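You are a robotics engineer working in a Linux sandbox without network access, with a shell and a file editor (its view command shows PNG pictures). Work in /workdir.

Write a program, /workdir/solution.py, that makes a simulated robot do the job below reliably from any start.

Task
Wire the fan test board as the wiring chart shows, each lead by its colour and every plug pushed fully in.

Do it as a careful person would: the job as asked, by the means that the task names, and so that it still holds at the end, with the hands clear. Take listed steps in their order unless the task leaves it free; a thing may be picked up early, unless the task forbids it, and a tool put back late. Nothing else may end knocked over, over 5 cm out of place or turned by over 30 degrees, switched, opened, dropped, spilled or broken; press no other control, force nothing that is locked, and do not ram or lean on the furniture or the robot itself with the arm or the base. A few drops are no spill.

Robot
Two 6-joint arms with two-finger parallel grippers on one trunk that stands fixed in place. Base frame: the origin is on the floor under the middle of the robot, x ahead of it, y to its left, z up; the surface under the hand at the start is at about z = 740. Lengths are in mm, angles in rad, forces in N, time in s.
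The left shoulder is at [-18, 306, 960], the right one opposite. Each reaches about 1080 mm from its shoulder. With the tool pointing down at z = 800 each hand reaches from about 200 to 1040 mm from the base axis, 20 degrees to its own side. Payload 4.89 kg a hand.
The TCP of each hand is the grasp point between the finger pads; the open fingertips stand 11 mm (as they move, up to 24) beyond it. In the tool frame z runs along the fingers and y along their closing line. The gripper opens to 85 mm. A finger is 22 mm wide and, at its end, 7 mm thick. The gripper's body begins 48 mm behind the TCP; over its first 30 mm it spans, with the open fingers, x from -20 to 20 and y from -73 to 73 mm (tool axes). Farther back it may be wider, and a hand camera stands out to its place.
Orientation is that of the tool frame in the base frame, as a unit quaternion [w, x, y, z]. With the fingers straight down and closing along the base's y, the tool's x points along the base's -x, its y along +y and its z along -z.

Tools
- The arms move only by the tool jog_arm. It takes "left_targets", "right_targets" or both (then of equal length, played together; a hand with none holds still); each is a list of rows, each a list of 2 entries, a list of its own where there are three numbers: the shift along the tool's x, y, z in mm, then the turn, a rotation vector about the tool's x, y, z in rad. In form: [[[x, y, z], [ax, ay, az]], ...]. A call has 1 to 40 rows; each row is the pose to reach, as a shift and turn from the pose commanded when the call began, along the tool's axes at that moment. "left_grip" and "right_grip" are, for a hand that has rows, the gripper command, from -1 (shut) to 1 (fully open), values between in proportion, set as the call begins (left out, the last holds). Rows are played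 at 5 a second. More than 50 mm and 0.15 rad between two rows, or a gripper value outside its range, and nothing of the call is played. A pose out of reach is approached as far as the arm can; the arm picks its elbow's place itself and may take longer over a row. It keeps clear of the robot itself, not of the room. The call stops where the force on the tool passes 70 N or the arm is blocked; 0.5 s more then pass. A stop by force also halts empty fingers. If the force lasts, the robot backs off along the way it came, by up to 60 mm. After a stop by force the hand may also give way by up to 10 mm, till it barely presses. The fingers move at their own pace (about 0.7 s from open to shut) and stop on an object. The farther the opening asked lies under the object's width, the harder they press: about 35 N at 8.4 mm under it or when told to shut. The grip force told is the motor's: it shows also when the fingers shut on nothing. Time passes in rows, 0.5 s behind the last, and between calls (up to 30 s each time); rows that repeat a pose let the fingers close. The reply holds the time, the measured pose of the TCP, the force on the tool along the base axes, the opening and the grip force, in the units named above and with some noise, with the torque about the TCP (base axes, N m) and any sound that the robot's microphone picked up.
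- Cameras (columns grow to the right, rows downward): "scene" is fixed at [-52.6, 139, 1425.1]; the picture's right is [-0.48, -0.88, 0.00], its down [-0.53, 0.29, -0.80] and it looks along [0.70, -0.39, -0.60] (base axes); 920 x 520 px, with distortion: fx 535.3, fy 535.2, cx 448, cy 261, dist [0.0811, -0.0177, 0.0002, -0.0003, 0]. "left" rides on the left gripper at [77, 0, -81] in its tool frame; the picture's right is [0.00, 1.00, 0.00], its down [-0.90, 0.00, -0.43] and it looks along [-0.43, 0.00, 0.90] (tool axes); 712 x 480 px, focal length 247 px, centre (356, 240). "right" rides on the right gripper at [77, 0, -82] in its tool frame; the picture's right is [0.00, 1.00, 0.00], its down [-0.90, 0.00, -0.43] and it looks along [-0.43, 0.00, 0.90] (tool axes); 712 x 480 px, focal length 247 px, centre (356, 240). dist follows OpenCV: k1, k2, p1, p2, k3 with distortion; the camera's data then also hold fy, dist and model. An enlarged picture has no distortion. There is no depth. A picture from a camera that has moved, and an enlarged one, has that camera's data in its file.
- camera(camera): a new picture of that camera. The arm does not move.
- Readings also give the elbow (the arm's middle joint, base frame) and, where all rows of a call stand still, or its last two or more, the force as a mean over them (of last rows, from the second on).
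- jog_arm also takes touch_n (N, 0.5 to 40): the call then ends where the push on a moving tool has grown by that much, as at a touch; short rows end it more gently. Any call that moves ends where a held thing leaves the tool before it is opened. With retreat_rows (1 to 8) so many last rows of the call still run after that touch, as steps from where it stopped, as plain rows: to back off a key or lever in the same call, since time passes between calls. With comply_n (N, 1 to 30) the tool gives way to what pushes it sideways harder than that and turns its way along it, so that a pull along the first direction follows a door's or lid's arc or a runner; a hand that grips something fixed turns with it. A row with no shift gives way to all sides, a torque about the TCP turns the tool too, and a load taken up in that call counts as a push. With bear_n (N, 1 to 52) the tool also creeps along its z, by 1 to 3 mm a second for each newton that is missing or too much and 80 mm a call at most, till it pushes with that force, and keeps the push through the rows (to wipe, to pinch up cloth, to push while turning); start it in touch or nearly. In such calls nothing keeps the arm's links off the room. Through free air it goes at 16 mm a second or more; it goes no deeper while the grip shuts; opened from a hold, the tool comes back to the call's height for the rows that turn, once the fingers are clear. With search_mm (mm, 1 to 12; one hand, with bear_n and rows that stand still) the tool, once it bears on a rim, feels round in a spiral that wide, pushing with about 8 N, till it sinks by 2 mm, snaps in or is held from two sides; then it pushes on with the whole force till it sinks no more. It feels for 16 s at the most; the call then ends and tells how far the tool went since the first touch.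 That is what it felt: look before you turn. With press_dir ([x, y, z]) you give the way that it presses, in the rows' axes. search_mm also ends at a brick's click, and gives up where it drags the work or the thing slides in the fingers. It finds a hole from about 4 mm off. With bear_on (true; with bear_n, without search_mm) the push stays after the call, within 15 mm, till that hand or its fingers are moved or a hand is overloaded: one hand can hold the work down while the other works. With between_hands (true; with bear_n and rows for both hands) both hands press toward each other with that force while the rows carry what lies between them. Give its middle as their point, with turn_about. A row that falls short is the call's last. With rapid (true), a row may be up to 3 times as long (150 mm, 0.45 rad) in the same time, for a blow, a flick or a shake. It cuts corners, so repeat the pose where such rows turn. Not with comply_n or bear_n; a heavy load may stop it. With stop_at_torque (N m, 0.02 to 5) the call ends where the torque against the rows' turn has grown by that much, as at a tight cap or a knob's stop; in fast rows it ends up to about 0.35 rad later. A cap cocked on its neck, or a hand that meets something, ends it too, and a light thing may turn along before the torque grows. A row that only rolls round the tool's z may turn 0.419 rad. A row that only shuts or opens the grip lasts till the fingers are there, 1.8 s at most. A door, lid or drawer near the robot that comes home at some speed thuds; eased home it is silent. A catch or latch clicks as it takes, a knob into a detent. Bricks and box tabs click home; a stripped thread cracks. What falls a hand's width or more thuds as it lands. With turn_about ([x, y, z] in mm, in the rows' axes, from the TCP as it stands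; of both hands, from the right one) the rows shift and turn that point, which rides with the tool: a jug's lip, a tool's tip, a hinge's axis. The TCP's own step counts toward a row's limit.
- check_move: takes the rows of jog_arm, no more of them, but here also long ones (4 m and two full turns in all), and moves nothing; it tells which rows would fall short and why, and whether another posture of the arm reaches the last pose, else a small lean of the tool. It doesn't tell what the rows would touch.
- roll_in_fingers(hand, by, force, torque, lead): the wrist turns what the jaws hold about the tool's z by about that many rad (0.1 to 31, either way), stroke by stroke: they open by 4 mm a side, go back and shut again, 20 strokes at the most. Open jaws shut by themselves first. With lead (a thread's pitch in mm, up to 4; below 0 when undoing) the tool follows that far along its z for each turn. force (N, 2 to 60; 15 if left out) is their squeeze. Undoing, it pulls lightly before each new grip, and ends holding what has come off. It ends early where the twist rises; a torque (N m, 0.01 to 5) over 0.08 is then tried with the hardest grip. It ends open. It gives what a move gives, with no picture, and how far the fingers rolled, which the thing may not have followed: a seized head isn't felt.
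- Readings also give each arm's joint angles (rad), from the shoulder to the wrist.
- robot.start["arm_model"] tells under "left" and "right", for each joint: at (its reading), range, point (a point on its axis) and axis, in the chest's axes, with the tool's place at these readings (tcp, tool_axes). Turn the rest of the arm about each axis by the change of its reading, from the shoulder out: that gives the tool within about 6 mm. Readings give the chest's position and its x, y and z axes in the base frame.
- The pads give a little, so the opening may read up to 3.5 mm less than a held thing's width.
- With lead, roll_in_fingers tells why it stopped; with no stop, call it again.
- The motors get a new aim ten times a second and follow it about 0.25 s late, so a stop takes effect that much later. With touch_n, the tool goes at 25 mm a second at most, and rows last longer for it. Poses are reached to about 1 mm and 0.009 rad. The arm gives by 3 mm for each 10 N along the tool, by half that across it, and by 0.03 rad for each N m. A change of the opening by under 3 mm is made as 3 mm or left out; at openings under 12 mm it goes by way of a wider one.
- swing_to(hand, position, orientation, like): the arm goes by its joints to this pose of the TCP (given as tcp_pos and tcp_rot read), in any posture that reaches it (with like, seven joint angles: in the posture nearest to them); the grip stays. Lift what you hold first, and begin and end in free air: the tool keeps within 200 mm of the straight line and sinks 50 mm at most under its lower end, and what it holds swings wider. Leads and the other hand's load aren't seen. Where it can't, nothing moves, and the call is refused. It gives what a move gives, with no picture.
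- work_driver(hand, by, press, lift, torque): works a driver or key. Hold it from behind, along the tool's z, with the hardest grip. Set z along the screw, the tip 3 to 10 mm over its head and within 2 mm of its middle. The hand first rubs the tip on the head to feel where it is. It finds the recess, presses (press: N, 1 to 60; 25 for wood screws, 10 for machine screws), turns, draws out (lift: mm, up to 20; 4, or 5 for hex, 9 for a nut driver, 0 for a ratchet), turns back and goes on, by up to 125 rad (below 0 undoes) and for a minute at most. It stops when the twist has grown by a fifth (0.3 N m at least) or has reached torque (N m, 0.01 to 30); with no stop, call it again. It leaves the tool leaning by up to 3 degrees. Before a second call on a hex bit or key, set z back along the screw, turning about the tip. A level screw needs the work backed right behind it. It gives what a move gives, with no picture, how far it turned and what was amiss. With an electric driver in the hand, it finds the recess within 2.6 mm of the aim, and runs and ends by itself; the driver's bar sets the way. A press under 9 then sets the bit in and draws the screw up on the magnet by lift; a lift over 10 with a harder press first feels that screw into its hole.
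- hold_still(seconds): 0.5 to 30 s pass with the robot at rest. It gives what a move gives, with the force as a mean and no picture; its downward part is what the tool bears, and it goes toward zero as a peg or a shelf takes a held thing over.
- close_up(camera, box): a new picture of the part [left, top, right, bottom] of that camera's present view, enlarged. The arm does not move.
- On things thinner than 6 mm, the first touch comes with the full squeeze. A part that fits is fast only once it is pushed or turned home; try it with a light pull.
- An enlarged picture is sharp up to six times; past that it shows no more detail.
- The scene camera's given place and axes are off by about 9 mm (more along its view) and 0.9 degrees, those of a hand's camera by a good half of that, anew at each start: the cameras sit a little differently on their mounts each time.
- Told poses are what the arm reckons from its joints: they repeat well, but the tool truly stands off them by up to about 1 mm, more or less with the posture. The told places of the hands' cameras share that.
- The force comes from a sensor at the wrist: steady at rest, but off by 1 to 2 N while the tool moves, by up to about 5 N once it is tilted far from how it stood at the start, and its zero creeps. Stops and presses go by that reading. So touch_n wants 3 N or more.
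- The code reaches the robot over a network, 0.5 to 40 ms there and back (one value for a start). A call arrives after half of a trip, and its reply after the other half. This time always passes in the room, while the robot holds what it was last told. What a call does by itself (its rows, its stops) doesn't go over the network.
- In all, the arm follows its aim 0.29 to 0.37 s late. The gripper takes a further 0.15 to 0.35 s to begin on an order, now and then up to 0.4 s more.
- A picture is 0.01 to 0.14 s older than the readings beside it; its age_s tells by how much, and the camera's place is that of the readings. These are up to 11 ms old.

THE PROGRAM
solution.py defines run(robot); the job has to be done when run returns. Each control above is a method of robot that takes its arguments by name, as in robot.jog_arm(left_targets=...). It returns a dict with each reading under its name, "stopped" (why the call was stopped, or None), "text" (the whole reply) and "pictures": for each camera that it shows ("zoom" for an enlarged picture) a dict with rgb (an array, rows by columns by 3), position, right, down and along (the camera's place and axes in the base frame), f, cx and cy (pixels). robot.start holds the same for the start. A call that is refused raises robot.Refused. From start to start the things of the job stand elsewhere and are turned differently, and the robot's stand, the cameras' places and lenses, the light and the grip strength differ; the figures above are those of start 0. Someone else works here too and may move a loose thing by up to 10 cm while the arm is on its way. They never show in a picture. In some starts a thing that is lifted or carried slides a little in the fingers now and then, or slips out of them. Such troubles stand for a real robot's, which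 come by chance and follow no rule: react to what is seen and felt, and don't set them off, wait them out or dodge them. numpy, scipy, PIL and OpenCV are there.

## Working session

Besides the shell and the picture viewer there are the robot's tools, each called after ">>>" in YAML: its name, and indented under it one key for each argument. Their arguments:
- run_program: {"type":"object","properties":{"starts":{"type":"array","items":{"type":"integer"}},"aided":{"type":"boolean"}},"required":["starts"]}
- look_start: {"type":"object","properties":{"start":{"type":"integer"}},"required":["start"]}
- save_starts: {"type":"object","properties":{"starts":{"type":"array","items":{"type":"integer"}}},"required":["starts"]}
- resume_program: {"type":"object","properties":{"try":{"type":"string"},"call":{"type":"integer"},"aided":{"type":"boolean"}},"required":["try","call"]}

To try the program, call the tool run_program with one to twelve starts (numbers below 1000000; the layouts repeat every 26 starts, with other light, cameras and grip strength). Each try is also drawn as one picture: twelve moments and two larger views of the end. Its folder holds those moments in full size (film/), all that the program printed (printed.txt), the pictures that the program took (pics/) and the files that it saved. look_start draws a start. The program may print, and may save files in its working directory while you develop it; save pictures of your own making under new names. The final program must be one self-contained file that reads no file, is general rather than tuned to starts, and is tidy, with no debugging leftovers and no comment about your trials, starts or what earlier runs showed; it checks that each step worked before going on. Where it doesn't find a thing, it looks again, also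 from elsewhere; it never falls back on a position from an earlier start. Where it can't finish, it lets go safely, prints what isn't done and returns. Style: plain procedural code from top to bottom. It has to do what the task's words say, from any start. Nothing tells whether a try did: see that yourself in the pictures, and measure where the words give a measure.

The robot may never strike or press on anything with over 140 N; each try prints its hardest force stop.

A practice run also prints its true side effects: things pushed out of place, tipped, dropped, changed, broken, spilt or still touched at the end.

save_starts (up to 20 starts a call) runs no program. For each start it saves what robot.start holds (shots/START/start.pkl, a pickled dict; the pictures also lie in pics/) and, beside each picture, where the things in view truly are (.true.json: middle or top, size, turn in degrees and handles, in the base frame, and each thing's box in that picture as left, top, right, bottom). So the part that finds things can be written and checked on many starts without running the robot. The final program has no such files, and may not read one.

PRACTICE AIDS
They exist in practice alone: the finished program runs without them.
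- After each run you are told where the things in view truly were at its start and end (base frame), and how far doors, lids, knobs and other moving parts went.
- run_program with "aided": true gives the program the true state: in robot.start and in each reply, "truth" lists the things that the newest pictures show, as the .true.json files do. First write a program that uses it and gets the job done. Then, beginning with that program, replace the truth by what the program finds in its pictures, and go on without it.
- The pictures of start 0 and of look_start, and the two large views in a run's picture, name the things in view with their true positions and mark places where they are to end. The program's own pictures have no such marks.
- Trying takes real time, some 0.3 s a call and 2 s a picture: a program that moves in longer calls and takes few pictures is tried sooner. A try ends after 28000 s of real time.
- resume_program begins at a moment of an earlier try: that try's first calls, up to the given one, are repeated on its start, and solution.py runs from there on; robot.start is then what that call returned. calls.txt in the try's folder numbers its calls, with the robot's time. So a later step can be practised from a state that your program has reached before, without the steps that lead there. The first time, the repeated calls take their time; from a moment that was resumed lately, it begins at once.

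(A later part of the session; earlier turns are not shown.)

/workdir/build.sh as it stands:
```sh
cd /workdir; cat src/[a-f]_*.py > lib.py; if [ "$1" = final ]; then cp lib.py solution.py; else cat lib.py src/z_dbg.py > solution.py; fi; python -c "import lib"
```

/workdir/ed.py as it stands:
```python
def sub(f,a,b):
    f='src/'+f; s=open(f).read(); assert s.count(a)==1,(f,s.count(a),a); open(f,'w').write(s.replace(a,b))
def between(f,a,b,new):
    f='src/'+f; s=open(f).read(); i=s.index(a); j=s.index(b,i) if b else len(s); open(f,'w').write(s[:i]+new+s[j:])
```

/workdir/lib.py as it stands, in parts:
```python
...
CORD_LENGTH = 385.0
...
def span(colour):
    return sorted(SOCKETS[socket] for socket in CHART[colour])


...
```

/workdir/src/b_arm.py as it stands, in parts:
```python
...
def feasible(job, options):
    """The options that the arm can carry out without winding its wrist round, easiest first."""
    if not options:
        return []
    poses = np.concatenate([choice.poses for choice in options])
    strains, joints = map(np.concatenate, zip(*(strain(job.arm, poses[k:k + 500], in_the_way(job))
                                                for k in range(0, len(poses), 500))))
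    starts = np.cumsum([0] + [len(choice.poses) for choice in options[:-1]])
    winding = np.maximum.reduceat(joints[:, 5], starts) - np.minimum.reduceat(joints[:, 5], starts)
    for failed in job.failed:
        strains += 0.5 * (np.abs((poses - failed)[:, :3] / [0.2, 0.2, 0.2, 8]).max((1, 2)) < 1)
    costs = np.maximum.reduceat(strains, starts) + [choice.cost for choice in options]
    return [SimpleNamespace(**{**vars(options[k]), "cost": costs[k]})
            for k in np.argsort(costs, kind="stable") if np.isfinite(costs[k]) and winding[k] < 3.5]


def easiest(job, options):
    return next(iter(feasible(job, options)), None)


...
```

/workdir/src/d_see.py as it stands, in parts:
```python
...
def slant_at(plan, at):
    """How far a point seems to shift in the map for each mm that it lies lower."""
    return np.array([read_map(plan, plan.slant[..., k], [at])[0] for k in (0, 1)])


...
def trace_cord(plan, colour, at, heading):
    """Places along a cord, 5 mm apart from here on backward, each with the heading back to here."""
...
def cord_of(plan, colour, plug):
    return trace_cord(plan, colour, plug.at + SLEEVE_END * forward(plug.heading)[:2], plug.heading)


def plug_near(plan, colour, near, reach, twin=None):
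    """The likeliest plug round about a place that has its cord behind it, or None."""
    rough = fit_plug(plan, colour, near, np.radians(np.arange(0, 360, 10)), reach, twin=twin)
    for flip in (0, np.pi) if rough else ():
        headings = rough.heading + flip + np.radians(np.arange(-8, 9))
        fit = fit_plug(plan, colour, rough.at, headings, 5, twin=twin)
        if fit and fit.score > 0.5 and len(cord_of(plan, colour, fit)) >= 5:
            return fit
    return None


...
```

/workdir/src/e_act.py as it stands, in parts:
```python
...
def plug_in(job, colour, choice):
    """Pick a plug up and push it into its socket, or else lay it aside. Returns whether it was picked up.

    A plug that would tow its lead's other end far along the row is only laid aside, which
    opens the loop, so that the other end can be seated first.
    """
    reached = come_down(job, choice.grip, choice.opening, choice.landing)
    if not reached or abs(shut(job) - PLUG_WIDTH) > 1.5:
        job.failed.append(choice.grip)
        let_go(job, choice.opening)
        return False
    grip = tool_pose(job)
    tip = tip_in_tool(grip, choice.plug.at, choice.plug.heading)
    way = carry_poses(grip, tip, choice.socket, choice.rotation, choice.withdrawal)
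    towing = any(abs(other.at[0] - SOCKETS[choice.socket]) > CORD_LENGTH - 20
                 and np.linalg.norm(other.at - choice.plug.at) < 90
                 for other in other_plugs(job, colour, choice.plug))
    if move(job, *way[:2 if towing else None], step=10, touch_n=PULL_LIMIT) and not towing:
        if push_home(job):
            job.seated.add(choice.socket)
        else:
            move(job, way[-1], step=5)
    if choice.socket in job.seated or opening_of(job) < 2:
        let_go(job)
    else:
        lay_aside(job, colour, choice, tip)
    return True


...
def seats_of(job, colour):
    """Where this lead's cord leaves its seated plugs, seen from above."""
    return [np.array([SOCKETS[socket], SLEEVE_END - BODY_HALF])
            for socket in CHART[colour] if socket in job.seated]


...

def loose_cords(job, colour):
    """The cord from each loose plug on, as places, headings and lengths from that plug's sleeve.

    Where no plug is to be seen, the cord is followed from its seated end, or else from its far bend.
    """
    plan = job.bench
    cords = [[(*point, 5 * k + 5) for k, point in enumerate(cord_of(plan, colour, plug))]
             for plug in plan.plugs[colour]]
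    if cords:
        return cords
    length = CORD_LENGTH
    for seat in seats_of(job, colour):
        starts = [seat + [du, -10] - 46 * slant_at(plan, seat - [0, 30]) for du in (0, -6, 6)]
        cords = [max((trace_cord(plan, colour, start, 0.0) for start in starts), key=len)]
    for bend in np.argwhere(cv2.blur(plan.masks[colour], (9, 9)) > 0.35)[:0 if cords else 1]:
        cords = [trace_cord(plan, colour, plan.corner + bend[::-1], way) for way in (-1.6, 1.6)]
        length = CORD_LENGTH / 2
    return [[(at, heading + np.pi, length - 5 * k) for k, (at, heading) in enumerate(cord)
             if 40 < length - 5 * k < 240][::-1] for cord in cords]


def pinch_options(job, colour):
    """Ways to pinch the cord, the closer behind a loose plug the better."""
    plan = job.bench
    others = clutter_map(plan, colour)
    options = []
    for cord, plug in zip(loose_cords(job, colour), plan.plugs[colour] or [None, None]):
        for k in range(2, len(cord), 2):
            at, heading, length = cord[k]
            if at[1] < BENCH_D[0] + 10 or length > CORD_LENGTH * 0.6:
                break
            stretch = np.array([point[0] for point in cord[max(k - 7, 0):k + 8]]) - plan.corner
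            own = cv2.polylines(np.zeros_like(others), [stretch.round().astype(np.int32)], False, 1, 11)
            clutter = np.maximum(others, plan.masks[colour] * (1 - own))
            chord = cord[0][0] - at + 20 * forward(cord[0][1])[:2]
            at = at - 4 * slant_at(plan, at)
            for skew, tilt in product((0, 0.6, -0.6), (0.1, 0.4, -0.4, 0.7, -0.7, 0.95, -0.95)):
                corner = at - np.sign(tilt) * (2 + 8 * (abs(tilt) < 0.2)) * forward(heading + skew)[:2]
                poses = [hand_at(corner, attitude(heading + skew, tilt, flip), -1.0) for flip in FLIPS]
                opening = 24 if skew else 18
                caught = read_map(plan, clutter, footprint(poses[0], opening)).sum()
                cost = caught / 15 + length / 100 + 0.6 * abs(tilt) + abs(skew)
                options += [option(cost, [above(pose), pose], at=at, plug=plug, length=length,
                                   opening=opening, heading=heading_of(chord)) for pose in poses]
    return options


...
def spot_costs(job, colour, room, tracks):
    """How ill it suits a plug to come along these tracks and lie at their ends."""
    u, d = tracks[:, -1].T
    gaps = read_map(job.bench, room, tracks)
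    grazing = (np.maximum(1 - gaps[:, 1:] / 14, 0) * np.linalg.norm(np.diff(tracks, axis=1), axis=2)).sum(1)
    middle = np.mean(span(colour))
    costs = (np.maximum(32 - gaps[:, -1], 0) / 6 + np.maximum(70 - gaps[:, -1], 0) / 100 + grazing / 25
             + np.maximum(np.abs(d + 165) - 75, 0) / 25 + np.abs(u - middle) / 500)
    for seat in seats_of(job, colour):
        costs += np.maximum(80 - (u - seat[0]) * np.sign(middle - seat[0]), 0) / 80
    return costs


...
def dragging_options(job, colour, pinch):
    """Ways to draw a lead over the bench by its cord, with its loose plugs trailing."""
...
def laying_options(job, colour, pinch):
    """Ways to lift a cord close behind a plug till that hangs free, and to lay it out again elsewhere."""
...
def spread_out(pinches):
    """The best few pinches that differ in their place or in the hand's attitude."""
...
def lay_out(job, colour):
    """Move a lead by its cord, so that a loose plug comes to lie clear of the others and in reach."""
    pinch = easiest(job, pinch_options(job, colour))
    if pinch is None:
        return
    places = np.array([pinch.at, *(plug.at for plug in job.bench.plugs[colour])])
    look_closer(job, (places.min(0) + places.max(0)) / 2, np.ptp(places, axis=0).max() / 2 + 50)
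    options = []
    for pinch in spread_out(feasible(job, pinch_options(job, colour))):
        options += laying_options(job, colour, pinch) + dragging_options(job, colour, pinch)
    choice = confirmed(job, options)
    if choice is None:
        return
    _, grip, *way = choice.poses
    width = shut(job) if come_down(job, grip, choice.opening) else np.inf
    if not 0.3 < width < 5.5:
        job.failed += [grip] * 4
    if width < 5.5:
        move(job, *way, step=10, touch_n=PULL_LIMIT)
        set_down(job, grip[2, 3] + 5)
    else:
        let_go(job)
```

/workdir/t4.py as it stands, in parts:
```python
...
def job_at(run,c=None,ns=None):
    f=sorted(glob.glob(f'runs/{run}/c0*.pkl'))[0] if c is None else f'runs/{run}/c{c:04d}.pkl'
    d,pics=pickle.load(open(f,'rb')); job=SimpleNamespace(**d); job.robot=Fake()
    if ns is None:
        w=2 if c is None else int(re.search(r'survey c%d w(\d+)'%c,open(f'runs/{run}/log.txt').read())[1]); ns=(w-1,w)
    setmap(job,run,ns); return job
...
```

View /workdir/v/b.png

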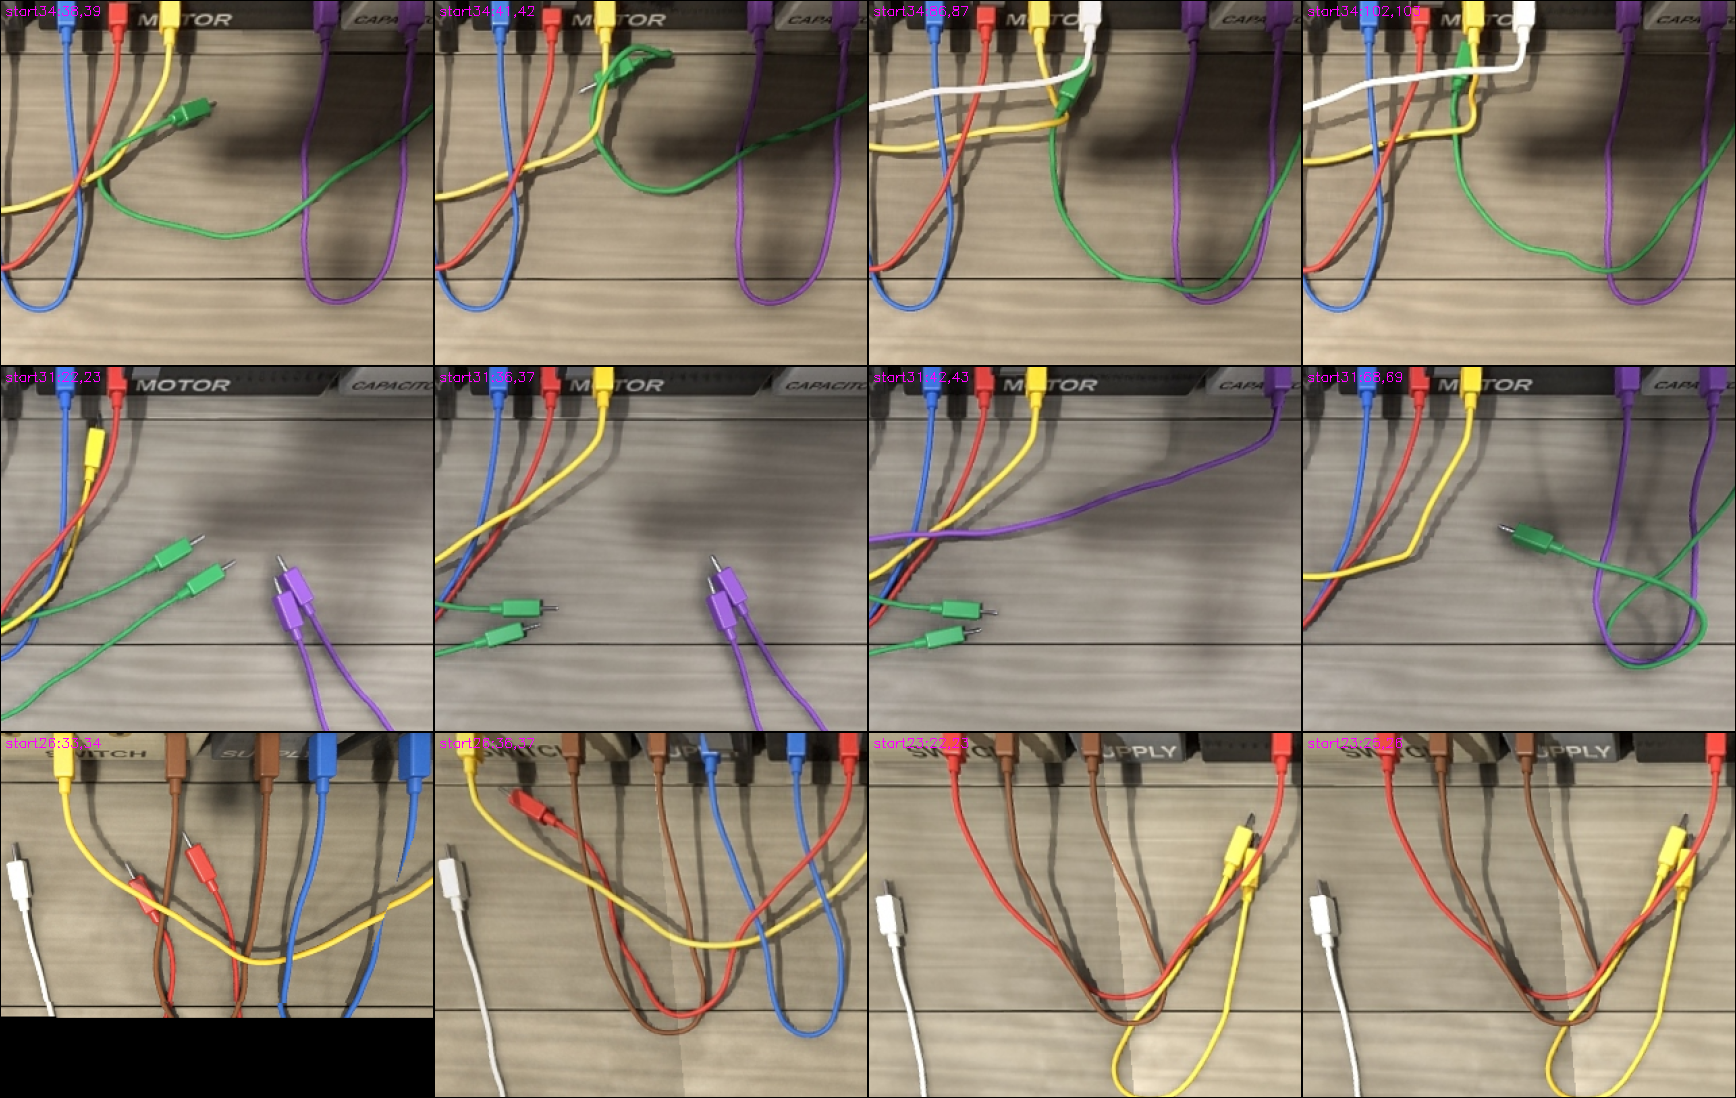

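```bash
cd /workdir && cat > p.py <<'E'
from ed import *
between('e_act.py','def loose_cords(','def pinch_options','''def loose_cords(job, colour):
    """The cord from each loose plug on, as places, headings and lengths from that plug's sleeve.

    If that shows little of it, the cord is followed from its seated end too, or else from its far bend.
    """
    plan = job.bench
    cords = [[(*point, 5 * k + 5) for k, point in enumerate(cord_of(plan, colour, plug))]
             for plug in plan.plugs[colour]]
    traces, length = [], CORD_LENGTH
    for seat in seats_of(job, colour) if sum(map(len, cords)) < 36 else ():
        starts = [seat + [du, -10] - 46 * slant_at(plan, seat - [0, 30]) for du in (0, -6, 6)]
        traces = [max((trace_cord(plan, colour, start, 0.0) for start in starts), key=len)]
    for bend in np.argwhere(cv2.blur(plan.masks[colour], (9, 9)) > 0.35)[:0 if cords or traces else 1]:
        traces = [trace_cord(plan, colour, plan.corner + bend[::-1], way) for way in (-1.6, 1.6)]
        length = CORD_LENGTH / 2
    return cords + [[(at, heading + np.pi, length - 5 * k) for k, (at, heading) in enumerate(trace)
                     if 40 < length - 5 * k < 240][::-1] for trace in traces]


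''')
sub('e_act.py','plan.plugs[colour] or [None, None])','plan.plugs[colour] + [None, None])')
sub('e_act.py','''    middle = np.mean(span(colour))
    costs = (np.maximum(32 - gaps[:, -1], 0) / 6 + np.maximum(70 - gaps[:, -1], 0) / 100 + grazing / 25
             + np.maximum(np.abs(d + 165) - 75, 0) / 25 + np.abs(u - middle) / 500)
''','''    middle = np.mean(span(colour))
    costs = (np.maximum(32 - gaps[:, -1], 0) / 6 + np.maximum(70 - gaps[:, -1], 0) / 100 + grazing / 25
             + np.maximum(np.abs(d + 165) - 75, 0) / 25 + np.abs(u - middle) / 500
             + np.maximum(np.abs(u - middle) - np.ptp(span(colour)) / 2 - 160, 0) / 70)
''')
sub('e_act.py','''        job.failed.append(choice.grip)
''','''        job.failed.append(choice.grip)
''')
sub('e_act.py','job.failed += [grip] * 4','job.failed += [grip] * 2')
sub('b_arm.py','strains += 0.5 * (np.abs((poses - failed)[:, :3] / [0.2, 0.2, 0.2, 8]).max((1, 2)) < 1)','strains += np.abs((poses - failed)[:, :3, 2:] / [0.2, 8]).max((1, 2)) < 1')
sub('d_see.py','if fit and fit.score > 0.5 and len(cord_of(plan, colour, fit)) >= 5:','if fit and (fit.score > 0.88 or fit.score > 0.5 and len(cord_of(plan, colour, fit)) >= 5):')
sub('d_see.py','"""The likeliest plug round about a place that has its cord behind it, or None."""','"""The likeliest plug round about a place, or None. Unless it is plain, its cord must show too."""')
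E
python p.py; sh build.sh; cat > t10.py <<'E'
from t4 import *
job=job_at('019_start34',292); p=feasible(job,pinch_options(job,'green')); print([len(c) for c in loose_cords(job,'green')],len(p),p and (p[0].at,p[0].length,p[0].cost))
o=[]
for q in spread_out(p): o+=laying_options(job,'green',q)+dragging_options(job,'green',q)
c=easiest(job,o); print(c and (c.dbg,c.cost))
job=job_at('019_start31',251); p=feasible(job,pinch_options(job,'purple')); o=[]
for q in spread_out(p): o+=laying_options(job,'purple',q)+dragging_options(job,'purple',q)
for c in feasible(job,o)[:3]: print(c.dbg,c.cost)
E
python t10.py; timeout 500 python ev.py g1 3
```

```text
[39] 288 (array([330.61646131, -99.19325226]), 145.0, np.float64(1.547118902206421))
(('drag', 145.0, array([396.72920513, -55.66945549]), np.float64(0.3226575260672277)), np.float64(7.528617008997683))
('drag', 65, array([ 260.06017304, -235.43552032]), np.float64(-1.3045172590871332)) 4.986618939480205
('drag', 65, array([ 241.61490319, -227.08470087]), np.float64(-1.3776832012049443)) 4.991298442749941
('lift', 65, array([500., -90.]), np.float64(-0.11830149643589456)) 5.142369292975627
405 surveys
brown 84 mean 0.895 p10 0.74 miss 12 ['2_10:44', '6_9:12', '6_9:40', '6_9:213', '6_9:249', '6_9:285', '6_9:312'] extra 0 []
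blue 228 mean 0.934 p10 0.92 miss 0 [] extra 1 ['6_1:23']
white 691 mean 0.956 p10 0.93 miss 10 ['2_10:44', '6_2:83', '6_4:172', '8_18:20', '8_18:29', '9_24:304', '9_24:322'] extra 6 ['6_9:312', '7_9:62', '9_33:106', '9_33:115']
yellow 340 mean 0.851 p10 0.75 miss 48 ['2_10:44', '6_3:14', '6_3:23', '6_3:38', '6_3:56', '6_3:74', '6_3:89'] extra 4 ['2_6:29', '6_12:69', '9_23:20', '9_33:5']
red 347 mean 0.905 p10 0.84 miss 24 ['2_10:44', '2_5:11', '2_5:20', '6_11:8', '6_11:17', '6_11:26', '6_11:35'] extra 4 ['6_4:41', '7_16:52', '7_16:61', '8_19:49']
green 415 mean 0.901 p10 0.78 miss 29 ['6_3:141', '6_3:174', '6_3:207', '6_9:61', '6_9:78', '6_9:111', '6_9:144'] extra 16 ['6_11:8', '6_12:5', '6_12:24', '6_12:36']
purple 375 mean 0.913 p10 0.89 miss 2 ['2_10:44', '9_31:50'] extra 0 []
```

```bash
cd /workdir && rm -rf old/src_022 && cp -r src old/src_022 && sh build.sh
```

```text
(no output)
```

>>> run_program:
  starts: [24,29,30,35,37,38,39,40,41,42,43,44]

```text
start 24: the program ran to its end; ended at 826 s after 432 calls; force stops 0; side effects: none; picture: runs/022_start24/film.png
truly, at the start (base frame, mm): brown test lead middle [751.0, -1.0, 744.0]; brown test plug middle [781.0, -118.0, 746.0], turned -176.0 degrees; brown test plug middle [733.0, -122.0, 746.0], turned -179.0 degrees; blue test lead middle [492.0, -17.0, 743.0]; blue test plug middle [520.0, -135.0, 746.0], turned -178.0 degrees; blue test plug middle [472.0, -136.0, 746.0], turned -178.0 degrees; white test lead middle [936.0, -27.0, 743.0]; white test plug middle [1012.0, -121.0, 746.0], turned -152.0 degrees; white test plug middle [970.0, -143.0, 746.0], turned -152.0 degrees; yellow test lead middle [741.0, -58.0, 745.0]; yellow test plug middle [757.0, -188.0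, 746.0], turned -178.0 degrees; yellow test plug middle [720.0, -161.0, 746.0], turned -174.0 degrees; red test lead middle [812.0, -54.0, 743.0]; red test plug middle [885.0, -149.0, 746.0], turned -153.0 degrees; red test plug middle [843.0, -171.0, 746.0], turned -154.0 degrees; green test lead middle [656.0, -99.0, 743.0]
truly, at the end (base frame, mm): brown test lead middle [786.0, -158.0, 765.0]; brown test plug middle [776.0, -263.0, 792.0], turned 180.0 degrees; brown test plug middle [832.0, -263.0, 792.0], turned -180.0 degrees; blue test lead middle [755.0, -192.0, 787.0]; blue test plug middle [742.0, -263.0, 792.0], turned 180.0 degrees; blue test plug middle [686.0, -263.0, 792.0], turned -180.0 degrees; white test lead middle [759.0, -201.0, 793.0]; white test plug middle [933.0, -263.0, 792.0], turned -179.0 degrees; white test plug middle [585.0, -263.0, 792.0], turned 178.0 degrees; yellow test lead middle [764.0, -179.0, 776.0]; yellow test plug middle [900.0, -263.0, 792.0], turned -179.0 degrees; yellow test plug middle [618.0, -263.0, 792.0], turned 179.0 degrees; red test lead middle [755.0, -160.0, 767.0]; red test plug middle [866.0, -263.0, 792.0], turned -179.0 degrees; red test plug middle [652.0, -263.0, 792.0], turned 179.0 degrees; green test lead middle [487.0, -150.0, 771.0]
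All 14 plugs are seated.

start 29: the program ran to its end; ended at 690 s after 362 calls; force stops 0; side effects: none; picture: runs/022_start29/film.png
truly, at the start (base frame, mm): brown test lead middle [781.0, -163.0, 743.0]; brown test plug middle [735.0, -276.0, 746.0], turned 148.0 degrees; brown test plug middle [697.0, -247.0, 746.0], turned 145.0 degrees; blue test lead middle [372.0, -146.0, 744.0]; blue test plug middle [460.0, -230.0, 746.0], turned -146.0 degrees; blue test plug middle [420.0, -257.0, 746.0], turned -146.0 degrees; white test lead middle [985.0, -198.0, 743.0]; white test plug middle [967.0, -317.0, 746.0], turned 160.0 degrees; white test plug middle [922.0, -301.0, 746.0], turned 160.0 degrees; yellow test lead middle [591.0, -125.0, 743.0]; yellow test plug middle [648.0, -236.0, 746.0], turned -168.0 degrees; yellow test plug middle [597.0, -241.0, 746.0], turned -159.0 degrees; red test lead middle [845.0, -115.0, 744.0]; red test plug middle [888.0, -229.0, 746.0], turned -173.0 degrees; red test plug middle [840.0, -235.0, 746.0], turned -171.0 degrees; green test lead middle [531.0, -154.0, 744.0]
truly, at the end (base frame, mm): brown test lead middle [753.0, -249.0, 765.0]; brown test plug middle [782.0, -363.0, 792.0], turned -180.0 degrees; brown test plug middle [726.0, -363.0, 792.0], turned 180.0 degrees; blue test lead middle [670.0, -248.0, 768.0]; blue test plug middle [692.0, -363.0, 792.0], turned -180.0 degrees; blue test plug middle [636.0, -363.0, 792.0], turned 180.0 degrees; white test lead middle [709.0, -306.0, 790.0]; white test plug middle [883.0, -363.0, 792.0], turned -178.0 degrees; white test plug middle [534.0, -363.0, 792.0], turned 180.0 degrees; yellow test lead middle [706.0, -274.0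, 774.0]; yellow test plug middle [850.0, -363.0, 792.0], turned -179.0 degrees; yellow test plug middle [568.0, -363.0, 792.0], turned 180.0 degrees; red test lead middle [710.0, -258.0, 774.0]; red test plug middle [816.0, -363.0, 792.0], turned -180.0 degrees; red test plug middle [602.0, -363.0, 792.0], turned 180.0 degrees; green test lead middle [439.0, -250.0, 771.0]
All 14 plugs are seated.

start 30: the program ran to its end; ended at 720 s after 355 calls; force stops 0; side effects: none; picture: runs/022_start30/film.png
truly, at the start (base frame, mm): brown test lead middle [669.0, -151.0, 743.0]; brown test plug middle [739.0, -247.0, 746.0], turned -163.0 degrees; brown test plug middle [695.0, -270.0, 746.0], turned -153.0 degrees; blue test lead middle [393.0, -183.0, 743.0]; blue test plug middle [437.0, -296.0, 746.0], turned -170.0 degrees; blue test plug middle [390.0, -304.0, 746.0], turned -170.0 degrees; white test lead middle [994.0, -112.0, 743.0]; white test plug middle [987.0, -233.0, 746.0], turned 166.0 degrees; white test plug middle [945.0, -222.0, 746.0], turned 163.0 degrees; yellow test lead middle [643.0, -127.0, 746.0]; yellow test plug middle [635.0, -249.0, 746.0], turned 163.0 degrees; yellow test plug middle [586.0, -234.0, 746.0], turned 166.0 degrees; red test lead middle [897.0, -216.0, 743.0]; red test plug middle [851.0, -329.0, 746.0], turned 147.0 degrees; red test plug middle [812.0, -302.0, 746.0], turned 146.0 degrees; green test lead middle [586.0, -207.0, 743.0]
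truly, at the end (base frame, mm): brown test lead middle [752.0, -249.0, 765.0]; brown test plug middle [782.0, -363.0, 792.0], turned -180.0 degrees; brown test plug middle [726.0, -363.0, 792.0], turned -180.0 degrees; blue test lead middle [661.0, -248.0, 769.0]; blue test plug middle [692.0, -363.0, 792.0], turned 180.0 degrees; blue test plug middle [636.0, -363.0, 792.0], turned -180.0 degrees; white test lead middle [709.0, -306.0, 790.0]; white test plug middle [884.0, -363.0, 792.0], turned -179.0 degrees; white test plug middle [534.0, -363.0, 792.0], turned 179.0 degrees; yellow test lead middle [708.0, -273.0, 774.0]; yellow test plug middle [850.0, -362.0, 792.0], turned -179.0 degrees; yellow test plug middle [568.0, -363.0, 792.0], turned 179.0 degrees; red test lead middle [710.0, -260.0, 765.0]; red test plug middle [816.0, -363.0, 792.0], turned -180.0 degrees; red test plug middle [602.0, -362.0, 792.0], turned 180.0 degrees; green test lead middle [441.0, -251.0, 767.0]
All 14 plugs are seated.

start 35: the program ran to its end; ended at 705 s after 356 calls; force stops 0; side effects: none; picture: runs/022_start35/film.png
truly, at the start (base frame, mm): brown test lead middle [776.0, -162.0, 743.0]; brown test plug middle [737.0, -277.0, 746.0], turned 150.0 degrees; brown test plug middle [696.0, -252.0, 746.0], turned 149.0 degrees; blue test lead middle [480.0, -209.0, 743.0]; blue test plug middle [449.0, -326.0, 746.0], turned 153.0 degrees; blue test plug middle [406.0, -305.0, 746.0], turned 153.0 degrees; white test lead middle [883.0, -215.0, 743.0]; white test plug middle [955.0, -312.0, 746.0], turned -155.0 degrees; white test plug middle [912.0, -333.0, 746.0], turned -155.0 degrees; yellow test lead middle [629.0, -119.0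, 744.0]; yellow test plug middle [641.0, -241.0, 746.0], turned 172.0 degrees; yellow test plug middle [572.0, -229.0, 746.0], turned 165.0 degrees; red test lead middle [770.0, -125.0, 745.0]; red test plug middle [830.0, -231.0, 746.0], turned -163.0 degrees; red test plug middle [783.0, -246.0, 746.0], turned -163.0 degrees; green test lead middle [576.0, -210.0, 743.0]
truly, at the end (base frame, mm): brown test lead middle [754.0, -249.0, 765.0]; brown test plug middle [782.0, -363.0, 792.0], turned -180.0 degrees; brown test plug middle [726.0, -363.0, 792.0], turned 180.0 degrees; blue test lead middle [654.0, -250.0, 766.0]; blue test plug middle [692.0, -363.0, 792.0], turned 180.0 degrees; blue test plug middle [636.0, -363.0, 792.0], turned 180.0 degrees; white test lead middle [709.0, -306.0, 791.0]; white test plug middle [884.0, -363.0, 792.0], turned -179.0 degrees; white test plug middle [534.0, -363.0, 792.0], turned 179.0 degrees; yellow test lead middle [709.0, -274.0, 773.0]; yellow test plug middle [850.0, -363.0, 792.0], turned -179.0 degrees; yellow test plug middle [568.0, -363.0, 792.0], turned 179.0 degrees; red test lead middle [709.0, -259.0, 773.0]; red test plug middle [816.0, -363.0, 792.0], turned -180.0 degrees; red test plug middle [602.0, -363.0, 792.0], turned 180.0 degrees; green test lead middle [447.0, -252.0, 765.0]
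All 14 plugs are seated.

start 37: the program ran to its end; ended at 627 s after 324 calls; force stops 0; side effects: none; picture: runs/022_start37/film.png
truly, at the start (base frame, mm): brown test lead middle [871.0, -152.0, 743.0]; brown test plug middle [878.0, -272.0, 746.0], turned 172.0 degrees; brown test plug middle [831.0, -265.0, 746.0], turned 172.0 degrees; blue test lead middle [526.0, -184.0, 743.0]; blue test plug middle [565.0, -298.0, 746.0], turned -172.0 degrees; blue test plug middle [518.0, -305.0, 746.0], turned -172.0 degrees; white test lead middle [982.0, -90.0, 743.0]; white test plug middle [991.0, -210.0, 746.0], turned 173.0 degrees; white test plug middle [944.0, -204.0, 746.0], turned 173.0 degrees; yellow test lead middle [722.0, -193.0, 743.0]; yellow test plug middle [780.0, -292.0, 746.0], turned -165.0 degrees; yellow test plug middle [738.0, -317.0, 746.0], turned -165.0 degrees; red test lead middle [920.0, -190.0, 746.0]; red test plug middle [967.0, -298.0, 746.0], turned -165.0 degrees; red test plug middle [920.0, -311.0, 746.0], turned -165.0 degrees; green test lead middle [653.0, -151.0, 758.0]
truly, at the end (base frame, mm): brown test lead middle [852.0, -250.0, 764.0]; brown test plug middle [882.0, -363.0, 792.0], turned -180.0 degrees; brown test plug middle [826.0, -363.0, 792.0], turned -180.0 degrees; blue test lead middle [763.0, -248.0, 769.0]; blue test plug middle [792.0, -363.0, 792.0], turned -180.0 degrees; blue test plug middle [736.0, -363.0, 792.0], turned -180.0 degrees; white test lead middle [810.0, -305.0, 791.0]; white test plug middle [984.0, -363.0, 792.0], turned -179.0 degrees; white test plug middle [635.0, -363.0, 792.0], turned 178.0 degrees; yellow test lead middle [808.0, -274.0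, 775.0]; yellow test plug middle [950.0, -363.0, 792.0], turned -179.0 degrees; yellow test plug middle [668.0, -363.0, 792.0], turned 179.0 degrees; red test lead middle [814.0, -259.0, 767.0]; red test plug middle [916.0, -363.0, 792.0], turned -180.0 degrees; red test plug middle [702.0, -363.0, 792.0], turned 180.0 degrees; green test lead middle [536.0, -249.0, 771.0]
All 14 plugs are seated.

start 38: the program ran to its end; ended at 703 s after 351 calls; force stops 0; side effects: none; picture: runs/022_start38/film.png
truly, at the start (base frame, mm): brown test lead middle [776.0, -211.0, 743.0]; brown test plug middle [733.0, -336.0, 746.0], turned 157.0 degrees; brown test plug middle [701.0, -289.0, 746.0], turned 157.0 degrees; blue test lead middle [378.0, -198.0, 743.0]; blue test plug middle [429.0, -308.0, 746.0], turned -167.0 degrees; blue test plug middle [382.0, -319.0, 746.0], turned -167.0 degrees; white test lead middle [991.0, -322.0, 743.0]; white test plug middle [987.0, -442.0, 746.0], turned 166.0 degrees; white test plug middle [940.0, -431.0, 746.0], turned 166.0 degrees; yellow test lead middle [606.0, -205.0, 743.0]; yellow test plug middle [649.0, -325.0, 746.0], turned -170.0 degrees; yellow test plug middle [607.0, -316.0, 746.0], turned -164.0 degrees; red test lead middle [849.0, -220.0, 756.0]; red test plug middle [877.0, -338.0, 746.0], turned -43.0 degrees; red test plug middle [827.0, -333.0, 746.0], turned -93.0 degrees; green test lead middle [530.0, -241.0, 758.0]
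truly, at the end (base frame, mm): brown test lead middle [749.0, -299.0, 765.0]; brown test plug middle [782.0, -413.0, 792.0], turned -180.0 degrees; brown test plug middle [726.0, -414.0, 792.0], turned 180.0 degrees; blue test lead middle [666.0, -298.0, 769.0]; blue test plug middle [692.0, -413.0, 792.0], turned 180.0 degrees; blue test plug middle [636.0, -414.0, 792.0], turned 180.0 degrees; white test lead middle [709.0, -355.0, 790.0]; white test plug middle [883.0, -414.0, 792.0], turned -179.0 degrees; white test plug middle [534.0, -412.0, 792.0], turned 179.0 degrees; yellow test lead middle [709.0, -324.0, 775.0]; yellow test plug middle [850.0, -414.0, 792.0], turned -179.0 degrees; yellow test plug middle [568.0, -414.0, 792.0], turned 179.0 degrees; red test lead middle [709.0, -308.0, 776.0]; red test plug middle [816.0, -414.0, 792.0], turned -180.0 degrees; red test plug middle [602.0, -413.0, 792.0], turned 160.0 degrees; green test lead middle [436.0, -300.0, 768.0]
All 14 plugs are seated.

start 39: the program ran to its end; ended at 878 s after 618 calls; force stops 0; side effects: none; picture: runs/022_start39/film.png
truly, at the start (base frame, mm): brown test lead middle [847.0, -43.0, 743.0]; brown test plug middle [810.0, -162.0, 746.0], turned 154.0 degrees; brown test plug middle [774.0, -132.0, 746.0], turned 157.0 degrees; blue test lead middle [422.0, -57.0, 743.0]; blue test plug middle [495.0, -153.0, 746.0], turned -155.0 degrees; blue test plug middle [451.0, -174.0, 746.0], turned -155.0 degrees; white test lead middle [970.0, -166.0, 743.0]; white test plug middle [1055.0, -249.0, 746.0], turned -143.0 degrees; white test plug middle [1017.0, -278.0, 746.0], turned -143.0 degrees; yellow test lead middle [717.0, -66.0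, 743.0]; yellow test plug middle [696.0, -185.0, 746.0], turned 159.0 degrees; yellow test plug middle [652.0, -167.0, 746.0], turned 159.0 degrees; red test lead middle [865.0, -42.0, 746.0]; red test plug middle [905.0, -151.0, 746.0], turned -177.0 degrees; red test plug middle [866.0, -167.0, 746.0], turned -171.0 degrees; green test lead middle [537.0, -74.0, 743.0]
truly, at the end (base frame, mm): brown test lead middle [809.0, -164.0, 784.0]; brown test plug middle [832.0, -264.0, 792.0], turned -180.0 degrees; brown test plug middle [776.0, -262.0, 792.0], turned -180.0 degrees; blue test lead middle [702.0, -149.0, 768.0]; blue test plug middle [742.0, -264.0, 792.0], turned -180.0 degrees; blue test plug middle [686.0, -263.0, 792.0], turned -180.0 degrees; white test lead middle [692.0, -132.0, 758.0]; white test plug middle [874.0, -151.0, 746.0], turned -110.0 degrees; white test plug middle [584.0, -263.0, 792.0], turned -180.0 degrees; yellow test lead middle [757.0, -179.0, 766.0]; yellow test plug middle [900.0, -264.0, 792.0], turned -179.0 degrees; yellow test plug middle [618.0, -264.0, 792.0], turned 180.0 degrees; red test lead middle [769.0, -158.0, 794.0]; red test plug middle [866.0, -263.0, 792.0], turned -180.0 degrees; red test plug middle [652.0, -264.0, 792.0], turned 179.0 degrees; green test lead middle [487.0, -150.0, 771.0]
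Not done: no plug white in SWITCH 1.

start 40: the program ran to its end; ended at 618 s after 317 calls; force stops 0; side effects: none; picture: runs/022_start40/film.png
truly, at the start (base frame, mm): brown test lead middle [671.0, 382.0, 743.0]; brown test plug middle [772.0, 315.0, 746.0], turned -135.0 degrees; brown test plug middle [739.0, 281.0, 746.0], turned -135.0 degrees; blue test lead middle [421.0, 232.0, 743.0]; blue test plug middle [538.0, 198.0, 746.0], turned -118.0 degrees; blue test plug middle [515.0, 156.0, 746.0], turned -118.0 degrees; white test lead middle [935.0, 503.0, 743.0]; white test plug middle [989.0, 395.0, 746.0], turned -165.0 degrees; white test plug middle [943.0, 382.0, 746.0], turned -165.0 degrees; yellow test lead middle [617.0, 277.0, 743.0]; yellow test plug middle [711.0, 202.0, 746.0], turned -140.0 degrees; yellow test plug middle [674.0, 171.0, 746.0], turned -140.0 degrees; red test lead middle [792.0, 495.0, 743.0]; red test plug middle [843.0, 385.0, 746.0], turned -167.0 degrees; red test plug middle [796.0, 374.0, 746.0], turned -167.0 degrees; green test lead middle [505.0, 129.0, 744.0]
truly, at the end (base frame, mm): brown test lead middle [737.0, 314.0, 765.0]; brown test plug middle [845.0, 261.0, 792.0], turned -135.0 degrees; brown test plug middle [806.0, 221.0, 792.0], turned -135.0 degrees; blue test lead middle [660.0, 211.0, 769.0]; blue test plug middle [781.0, 197.0, 792.0], turned -134.0 degrees; blue test plug middle [742.0, 157.0, 792.0], turned -135.0 degrees; white test lead middle [753.0, 250.0, 791.0]; white test plug middle [917.0, 333.0, 792.0], turned -134.0 degrees; white test plug middle [669.0, 86.0, 792.0], turned -136.0 degrees; yellow test lead middle [731.0, 273.0, 774.0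]; yellow test plug middle [893.0, 309.0, 792.0], turned -134.0 degrees; yellow test plug middle [694.0, 110.0, 792.0], turned -136.0 degrees; red test lead middle [718.0, 283.0, 773.0]; red test plug middle [868.0, 285.0, 792.0], turned -134.0 degrees; red test plug middle [718.0, 133.0, 792.0], turned -135.0 degrees; green test lead middle [563.0, 114.0, 769.0]
All 14 plugs are seated.

start 41: the program ran to its end; ended at 651 s after 331 calls; force stops 0; side effects: none; picture: runs/022_start41/film.png
truly, at the start (base frame, mm): brown test lead middle [740.0, -10.0, 745.0]; brown test plug middle [811.0, -110.0, 746.0], turned -156.0 degrees; brown test plug middle [767.0, -126.0, 746.0], turned -156.0 degrees; blue test lead middle [478.0, -22.0, 743.0]; blue test plug middle [481.0, -143.0, 746.0], turned 170.0 degrees; blue test plug middle [433.0, -134.0, 746.0], turned 170.0 degrees; white test lead middle [1001.0, -73.0, 743.0]; white test plug middle [1006.0, -194.0, 746.0], turned 171.0 degrees; white test plug middle [959.0, -186.0, 746.0], turned 171.0 degrees; yellow test lead middle [742.0, -59.0, 743.0]; yellow test plug middle [693.0, -171.0, 746.0], turned 144.0 degrees; yellow test plug middle [655.0, -141.0, 746.0], turned 150.0 degrees; red test lead middle [852.0, -25.0, 743.0]; red test plug middle [931.0, -118.0, 746.0], turned -148.0 degrees; red test plug middle [889.0, -140.0, 746.0], turned -151.0 degrees; green test lead middle [588.0, -44.0, 743.0]
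truly, at the end (base frame, mm): brown test lead middle [793.0, -150.0, 765.0]; brown test plug middle [832.0, -263.0, 792.0], turned -180.0 degrees; brown test plug middle [776.0, -264.0, 792.0], turned -180.0 degrees; blue test lead middle [715.0, -148.0, 767.0]; blue test plug middle [742.0, -263.0, 792.0], turned 180.0 degrees; blue test plug middle [686.0, -264.0, 792.0], turned 180.0 degrees; white test lead middle [759.0, -203.0, 787.0]; white test plug middle [934.0, -263.0, 792.0], turned -179.0 degrees; white test plug middle [584.0, -263.0, 792.0], turned 178.0 degrees; yellow test lead middle [760.0, -174.0, 773.0]; yellow test plug middle [900.0, -263.0, 792.0], turned -179.0 degrees; yellow test plug middle [618.0, -263.0, 792.0], turned 179.0 degrees; red test lead middle [759.0, -158.0, 777.0]; red test plug middle [866.0, -263.0, 792.0], turned -180.0 degrees; red test plug middle [652.0, -263.0, 792.0], turned 180.0 degrees; green test lead middle [488.0, -149.0, 771.0]
All 14 plugs are seated.

start 42: the program ran to its end; ended at 802 s after 387 calls; force stops 0; side effects: none; picture: runs/022_start42/film.png
truly, at the start (base frame, mm): brown test lead middle [881.0, -58.0, 743.0]; brown test plug middle [848.0, -172.0, 746.0], turned 150.0 degrees; brown test plug middle [807.0, -155.0, 746.0], turned 154.0 degrees; blue test lead middle [568.0, -64.0, 744.0]; blue test plug middle [557.0, -185.0, 746.0], turned 164.0 degrees; blue test plug middle [511.0, -171.0, 746.0], turned 165.0 degrees; white test lead middle [1053.0, -77.0, 743.0]; white test plug middle [1098.0, -189.0, 746.0], turned -170.0 degrees; white test plug middle [1051.0, -198.0, 746.0], turned -170.0 degrees; yellow test lead middle [657.0, -129.0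, 743.0]; yellow test plug middle [739.0, -215.0, 746.0], turned -150.0 degrees; yellow test plug middle [701.0, -245.0, 746.0], turned -148.0 degrees; red test lead middle [927.0, -145.0, 744.0]; red test plug middle [987.0, -250.0, 746.0], turned -161.0 degrees; red test plug middle [941.0, -264.0, 746.0], turned -161.0 degrees; green test lead middle [602.0, -92.0, 744.0]
truly, at the end (base frame, mm): brown test lead middle [814.0, -225.0, 781.0]; brown test plug middle [882.0, -313.0, 792.0], turned -180.0 degrees; brown test plug middle [826.0, -314.0, 792.0], turned 180.0 degrees; blue test lead middle [742.0, -202.0, 766.0]; blue test plug middle [792.0, -313.0, 792.0], turned -180.0 degrees; blue test plug middle [736.0, -313.0, 792.0], turned -180.0 degrees; white test lead middle [810.0, -255.0, 791.0]; white test plug middle [984.0, -314.0, 792.0], turned -180.0 degrees; white test plug middle [634.0, -312.0, 792.0], turned 178.0 degrees; yellow test lead middle [802.0, -231.0, 777.0]; yellow test plug middle [950.0, -314.0, 792.0], turned -179.0 degrees; yellow test plug middle [668.0, -314.0, 792.0], turned 180.0 degrees; red test lead middle [812.0, -210.0, 771.0]; red test plug middle [916.0, -314.0, 792.0], turned -180.0 degrees; red test plug middle [702.0, -313.0, 792.0], turned 179.0 degrees; green test lead middle [530.0, -206.0, 777.0]
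All 14 plugs are seated.

start 43: the program ran to its end; ended at 668 s after 335 calls; force stops 0; side effects: none; picture: runs/022_start43/film.png
truly, at the start (base frame, mm): brown test lead middle [756.0, -94.0, 743.0]; brown test plug middle [731.0, -213.0, 746.0], turned 157.0 degrees; brown test plug middle [687.0, -194.0, 746.0], turned 157.0 degrees; blue test lead middle [410.0, -191.0, 743.0]; blue test plug middle [466.0, -298.0, 746.0], turned -163.0 degrees; blue test plug middle [420.0, -311.0, 746.0], turned -163.0 degrees; white test lead middle [968.0, -192.0, 743.0]; white test plug middle [1017.0, -307.0, 746.0], turned -164.0 degrees; white test plug middle [965.0, -309.0, 746.0], turned -175.0 degrees; yellow test lead middle [657.0, -158.0, 743.0]; yellow test plug middle [651.0, -279.0, 746.0], turned 163.0 degrees; yellow test plug middle [605.0, -266.0, 746.0], turned 163.0 degrees; red test lead middle [888.0, -221.0, 743.0]; red test plug middle [894.0, -324.0, 746.0], turned 161.0 degrees; red test plug middle [849.0, -349.0, 746.0], turned 168.0 degrees; green test lead middle [523.0, -174.0, 743.0]
truly, at the end (base frame, mm): brown test lead middle [758.0, -248.0, 768.0]; brown test plug middle [782.0, -364.0, 792.0], turned -180.0 degrees; brown test plug middle [726.0, -364.0, 792.0], turned 180.0 degrees; blue test lead middle [651.0, -250.0, 765.0]; blue test plug middle [692.0, -362.0, 792.0], turned 180.0 degrees; blue test plug middle [636.0, -363.0, 792.0], turned -180.0 degrees; white test lead middle [709.0, -302.0, 784.0]; white test plug middle [884.0, -364.0, 792.0], turned -179.0 degrees; white test plug middle [534.0, -363.0, 792.0], turned 178.0 degrees; yellow test lead middle [698.0, -298.0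, 776.0]; yellow test plug middle [850.0, -363.0, 792.0], turned 180.0 degrees; yellow test plug middle [568.0, -363.0, 792.0], turned 180.0 degrees; red test lead middle [710.0, -258.0, 775.0]; red test plug middle [816.0, -364.0, 792.0], turned -180.0 degrees; red test plug middle [602.0, -363.0, 792.0], turned 180.0 degrees; green test lead middle [441.0, -250.0, 767.0]
All 14 plugs are seated.

start 44: the program ran to its end; ended at 750 s after 364 calls; force stops 0; side effects: none; picture: runs/022_start44/film.png
truly, at the start (base frame, mm): brown test lead middle [763.0, -129.0, 743.0]; brown test plug middle [808.0, -241.0, 746.0], turned -170.0 degrees; brown test plug middle [760.0, -250.0, 746.0], turned -170.0 degrees; blue test lead middle [504.0, -215.0, 744.0]; blue test plug middle [512.0, -331.0, 746.0], turned 179.0 degrees; blue test plug middle [464.0, -330.0, 746.0], turned 179.0 degrees; white test lead middle [985.0, -120.0, 743.0]; white test plug middle [990.0, -241.0, 746.0], turned 171.0 degrees; white test plug middle [942.0, -233.0, 746.0], turned 170.0 degrees; yellow test lead middle [675.0, -119.0, 743.0]; yellow test plug middle [685.0, -240.0, 746.0], turned 173.0 degrees; yellow test plug middle [637.0, -234.0, 746.0], turned 173.0 degrees; red test lead middle [919.0, -205.0, 743.0]; red test plug middle [966.0, -317.0, 746.0], turned -170.0 degrees; red test plug middle [919.0, -326.0, 746.0], turned -169.0 degrees; green test lead middle [583.0, -126.0, 743.0]
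truly, at the end (base frame, mm): brown test lead middle [802.0, -249.0, 764.0]; brown test plug middle [832.0, -363.0, 792.0], turned -180.0 degrees; brown test plug middle [776.0, -363.0, 792.0], turned 180.0 degrees; blue test lead middle [723.0, -250.0, 767.0]; blue test plug middle [742.0, -363.0, 792.0], turned -180.0 degrees; blue test plug middle [686.0, -363.0, 792.0], turned 180.0 degrees; white test lead middle [759.0, -306.0, 790.0]; white test plug middle [934.0, -363.0, 792.0], turned -179.0 degrees; white test plug middle [584.0, -363.0, 792.0], turned 179.0 degrees; yellow test lead middle [757.0, -274.0, 773.0]; yellow test plug middle [900.0, -363.0, 792.0], turned -179.0 degrees; yellow test plug middle [618.0, -362.0, 792.0], turned 179.0 degrees; red test lead middle [759.0, -258.0, 773.0]; red test plug middle [866.0, -363.0, 792.0], turned -180.0 degrees; red test plug middle [652.0, -363.0, 792.0], turned 179.0 degrees; green test lead middle [490.0, -250.0, 771.0]
All 14 plugs are seated.
```

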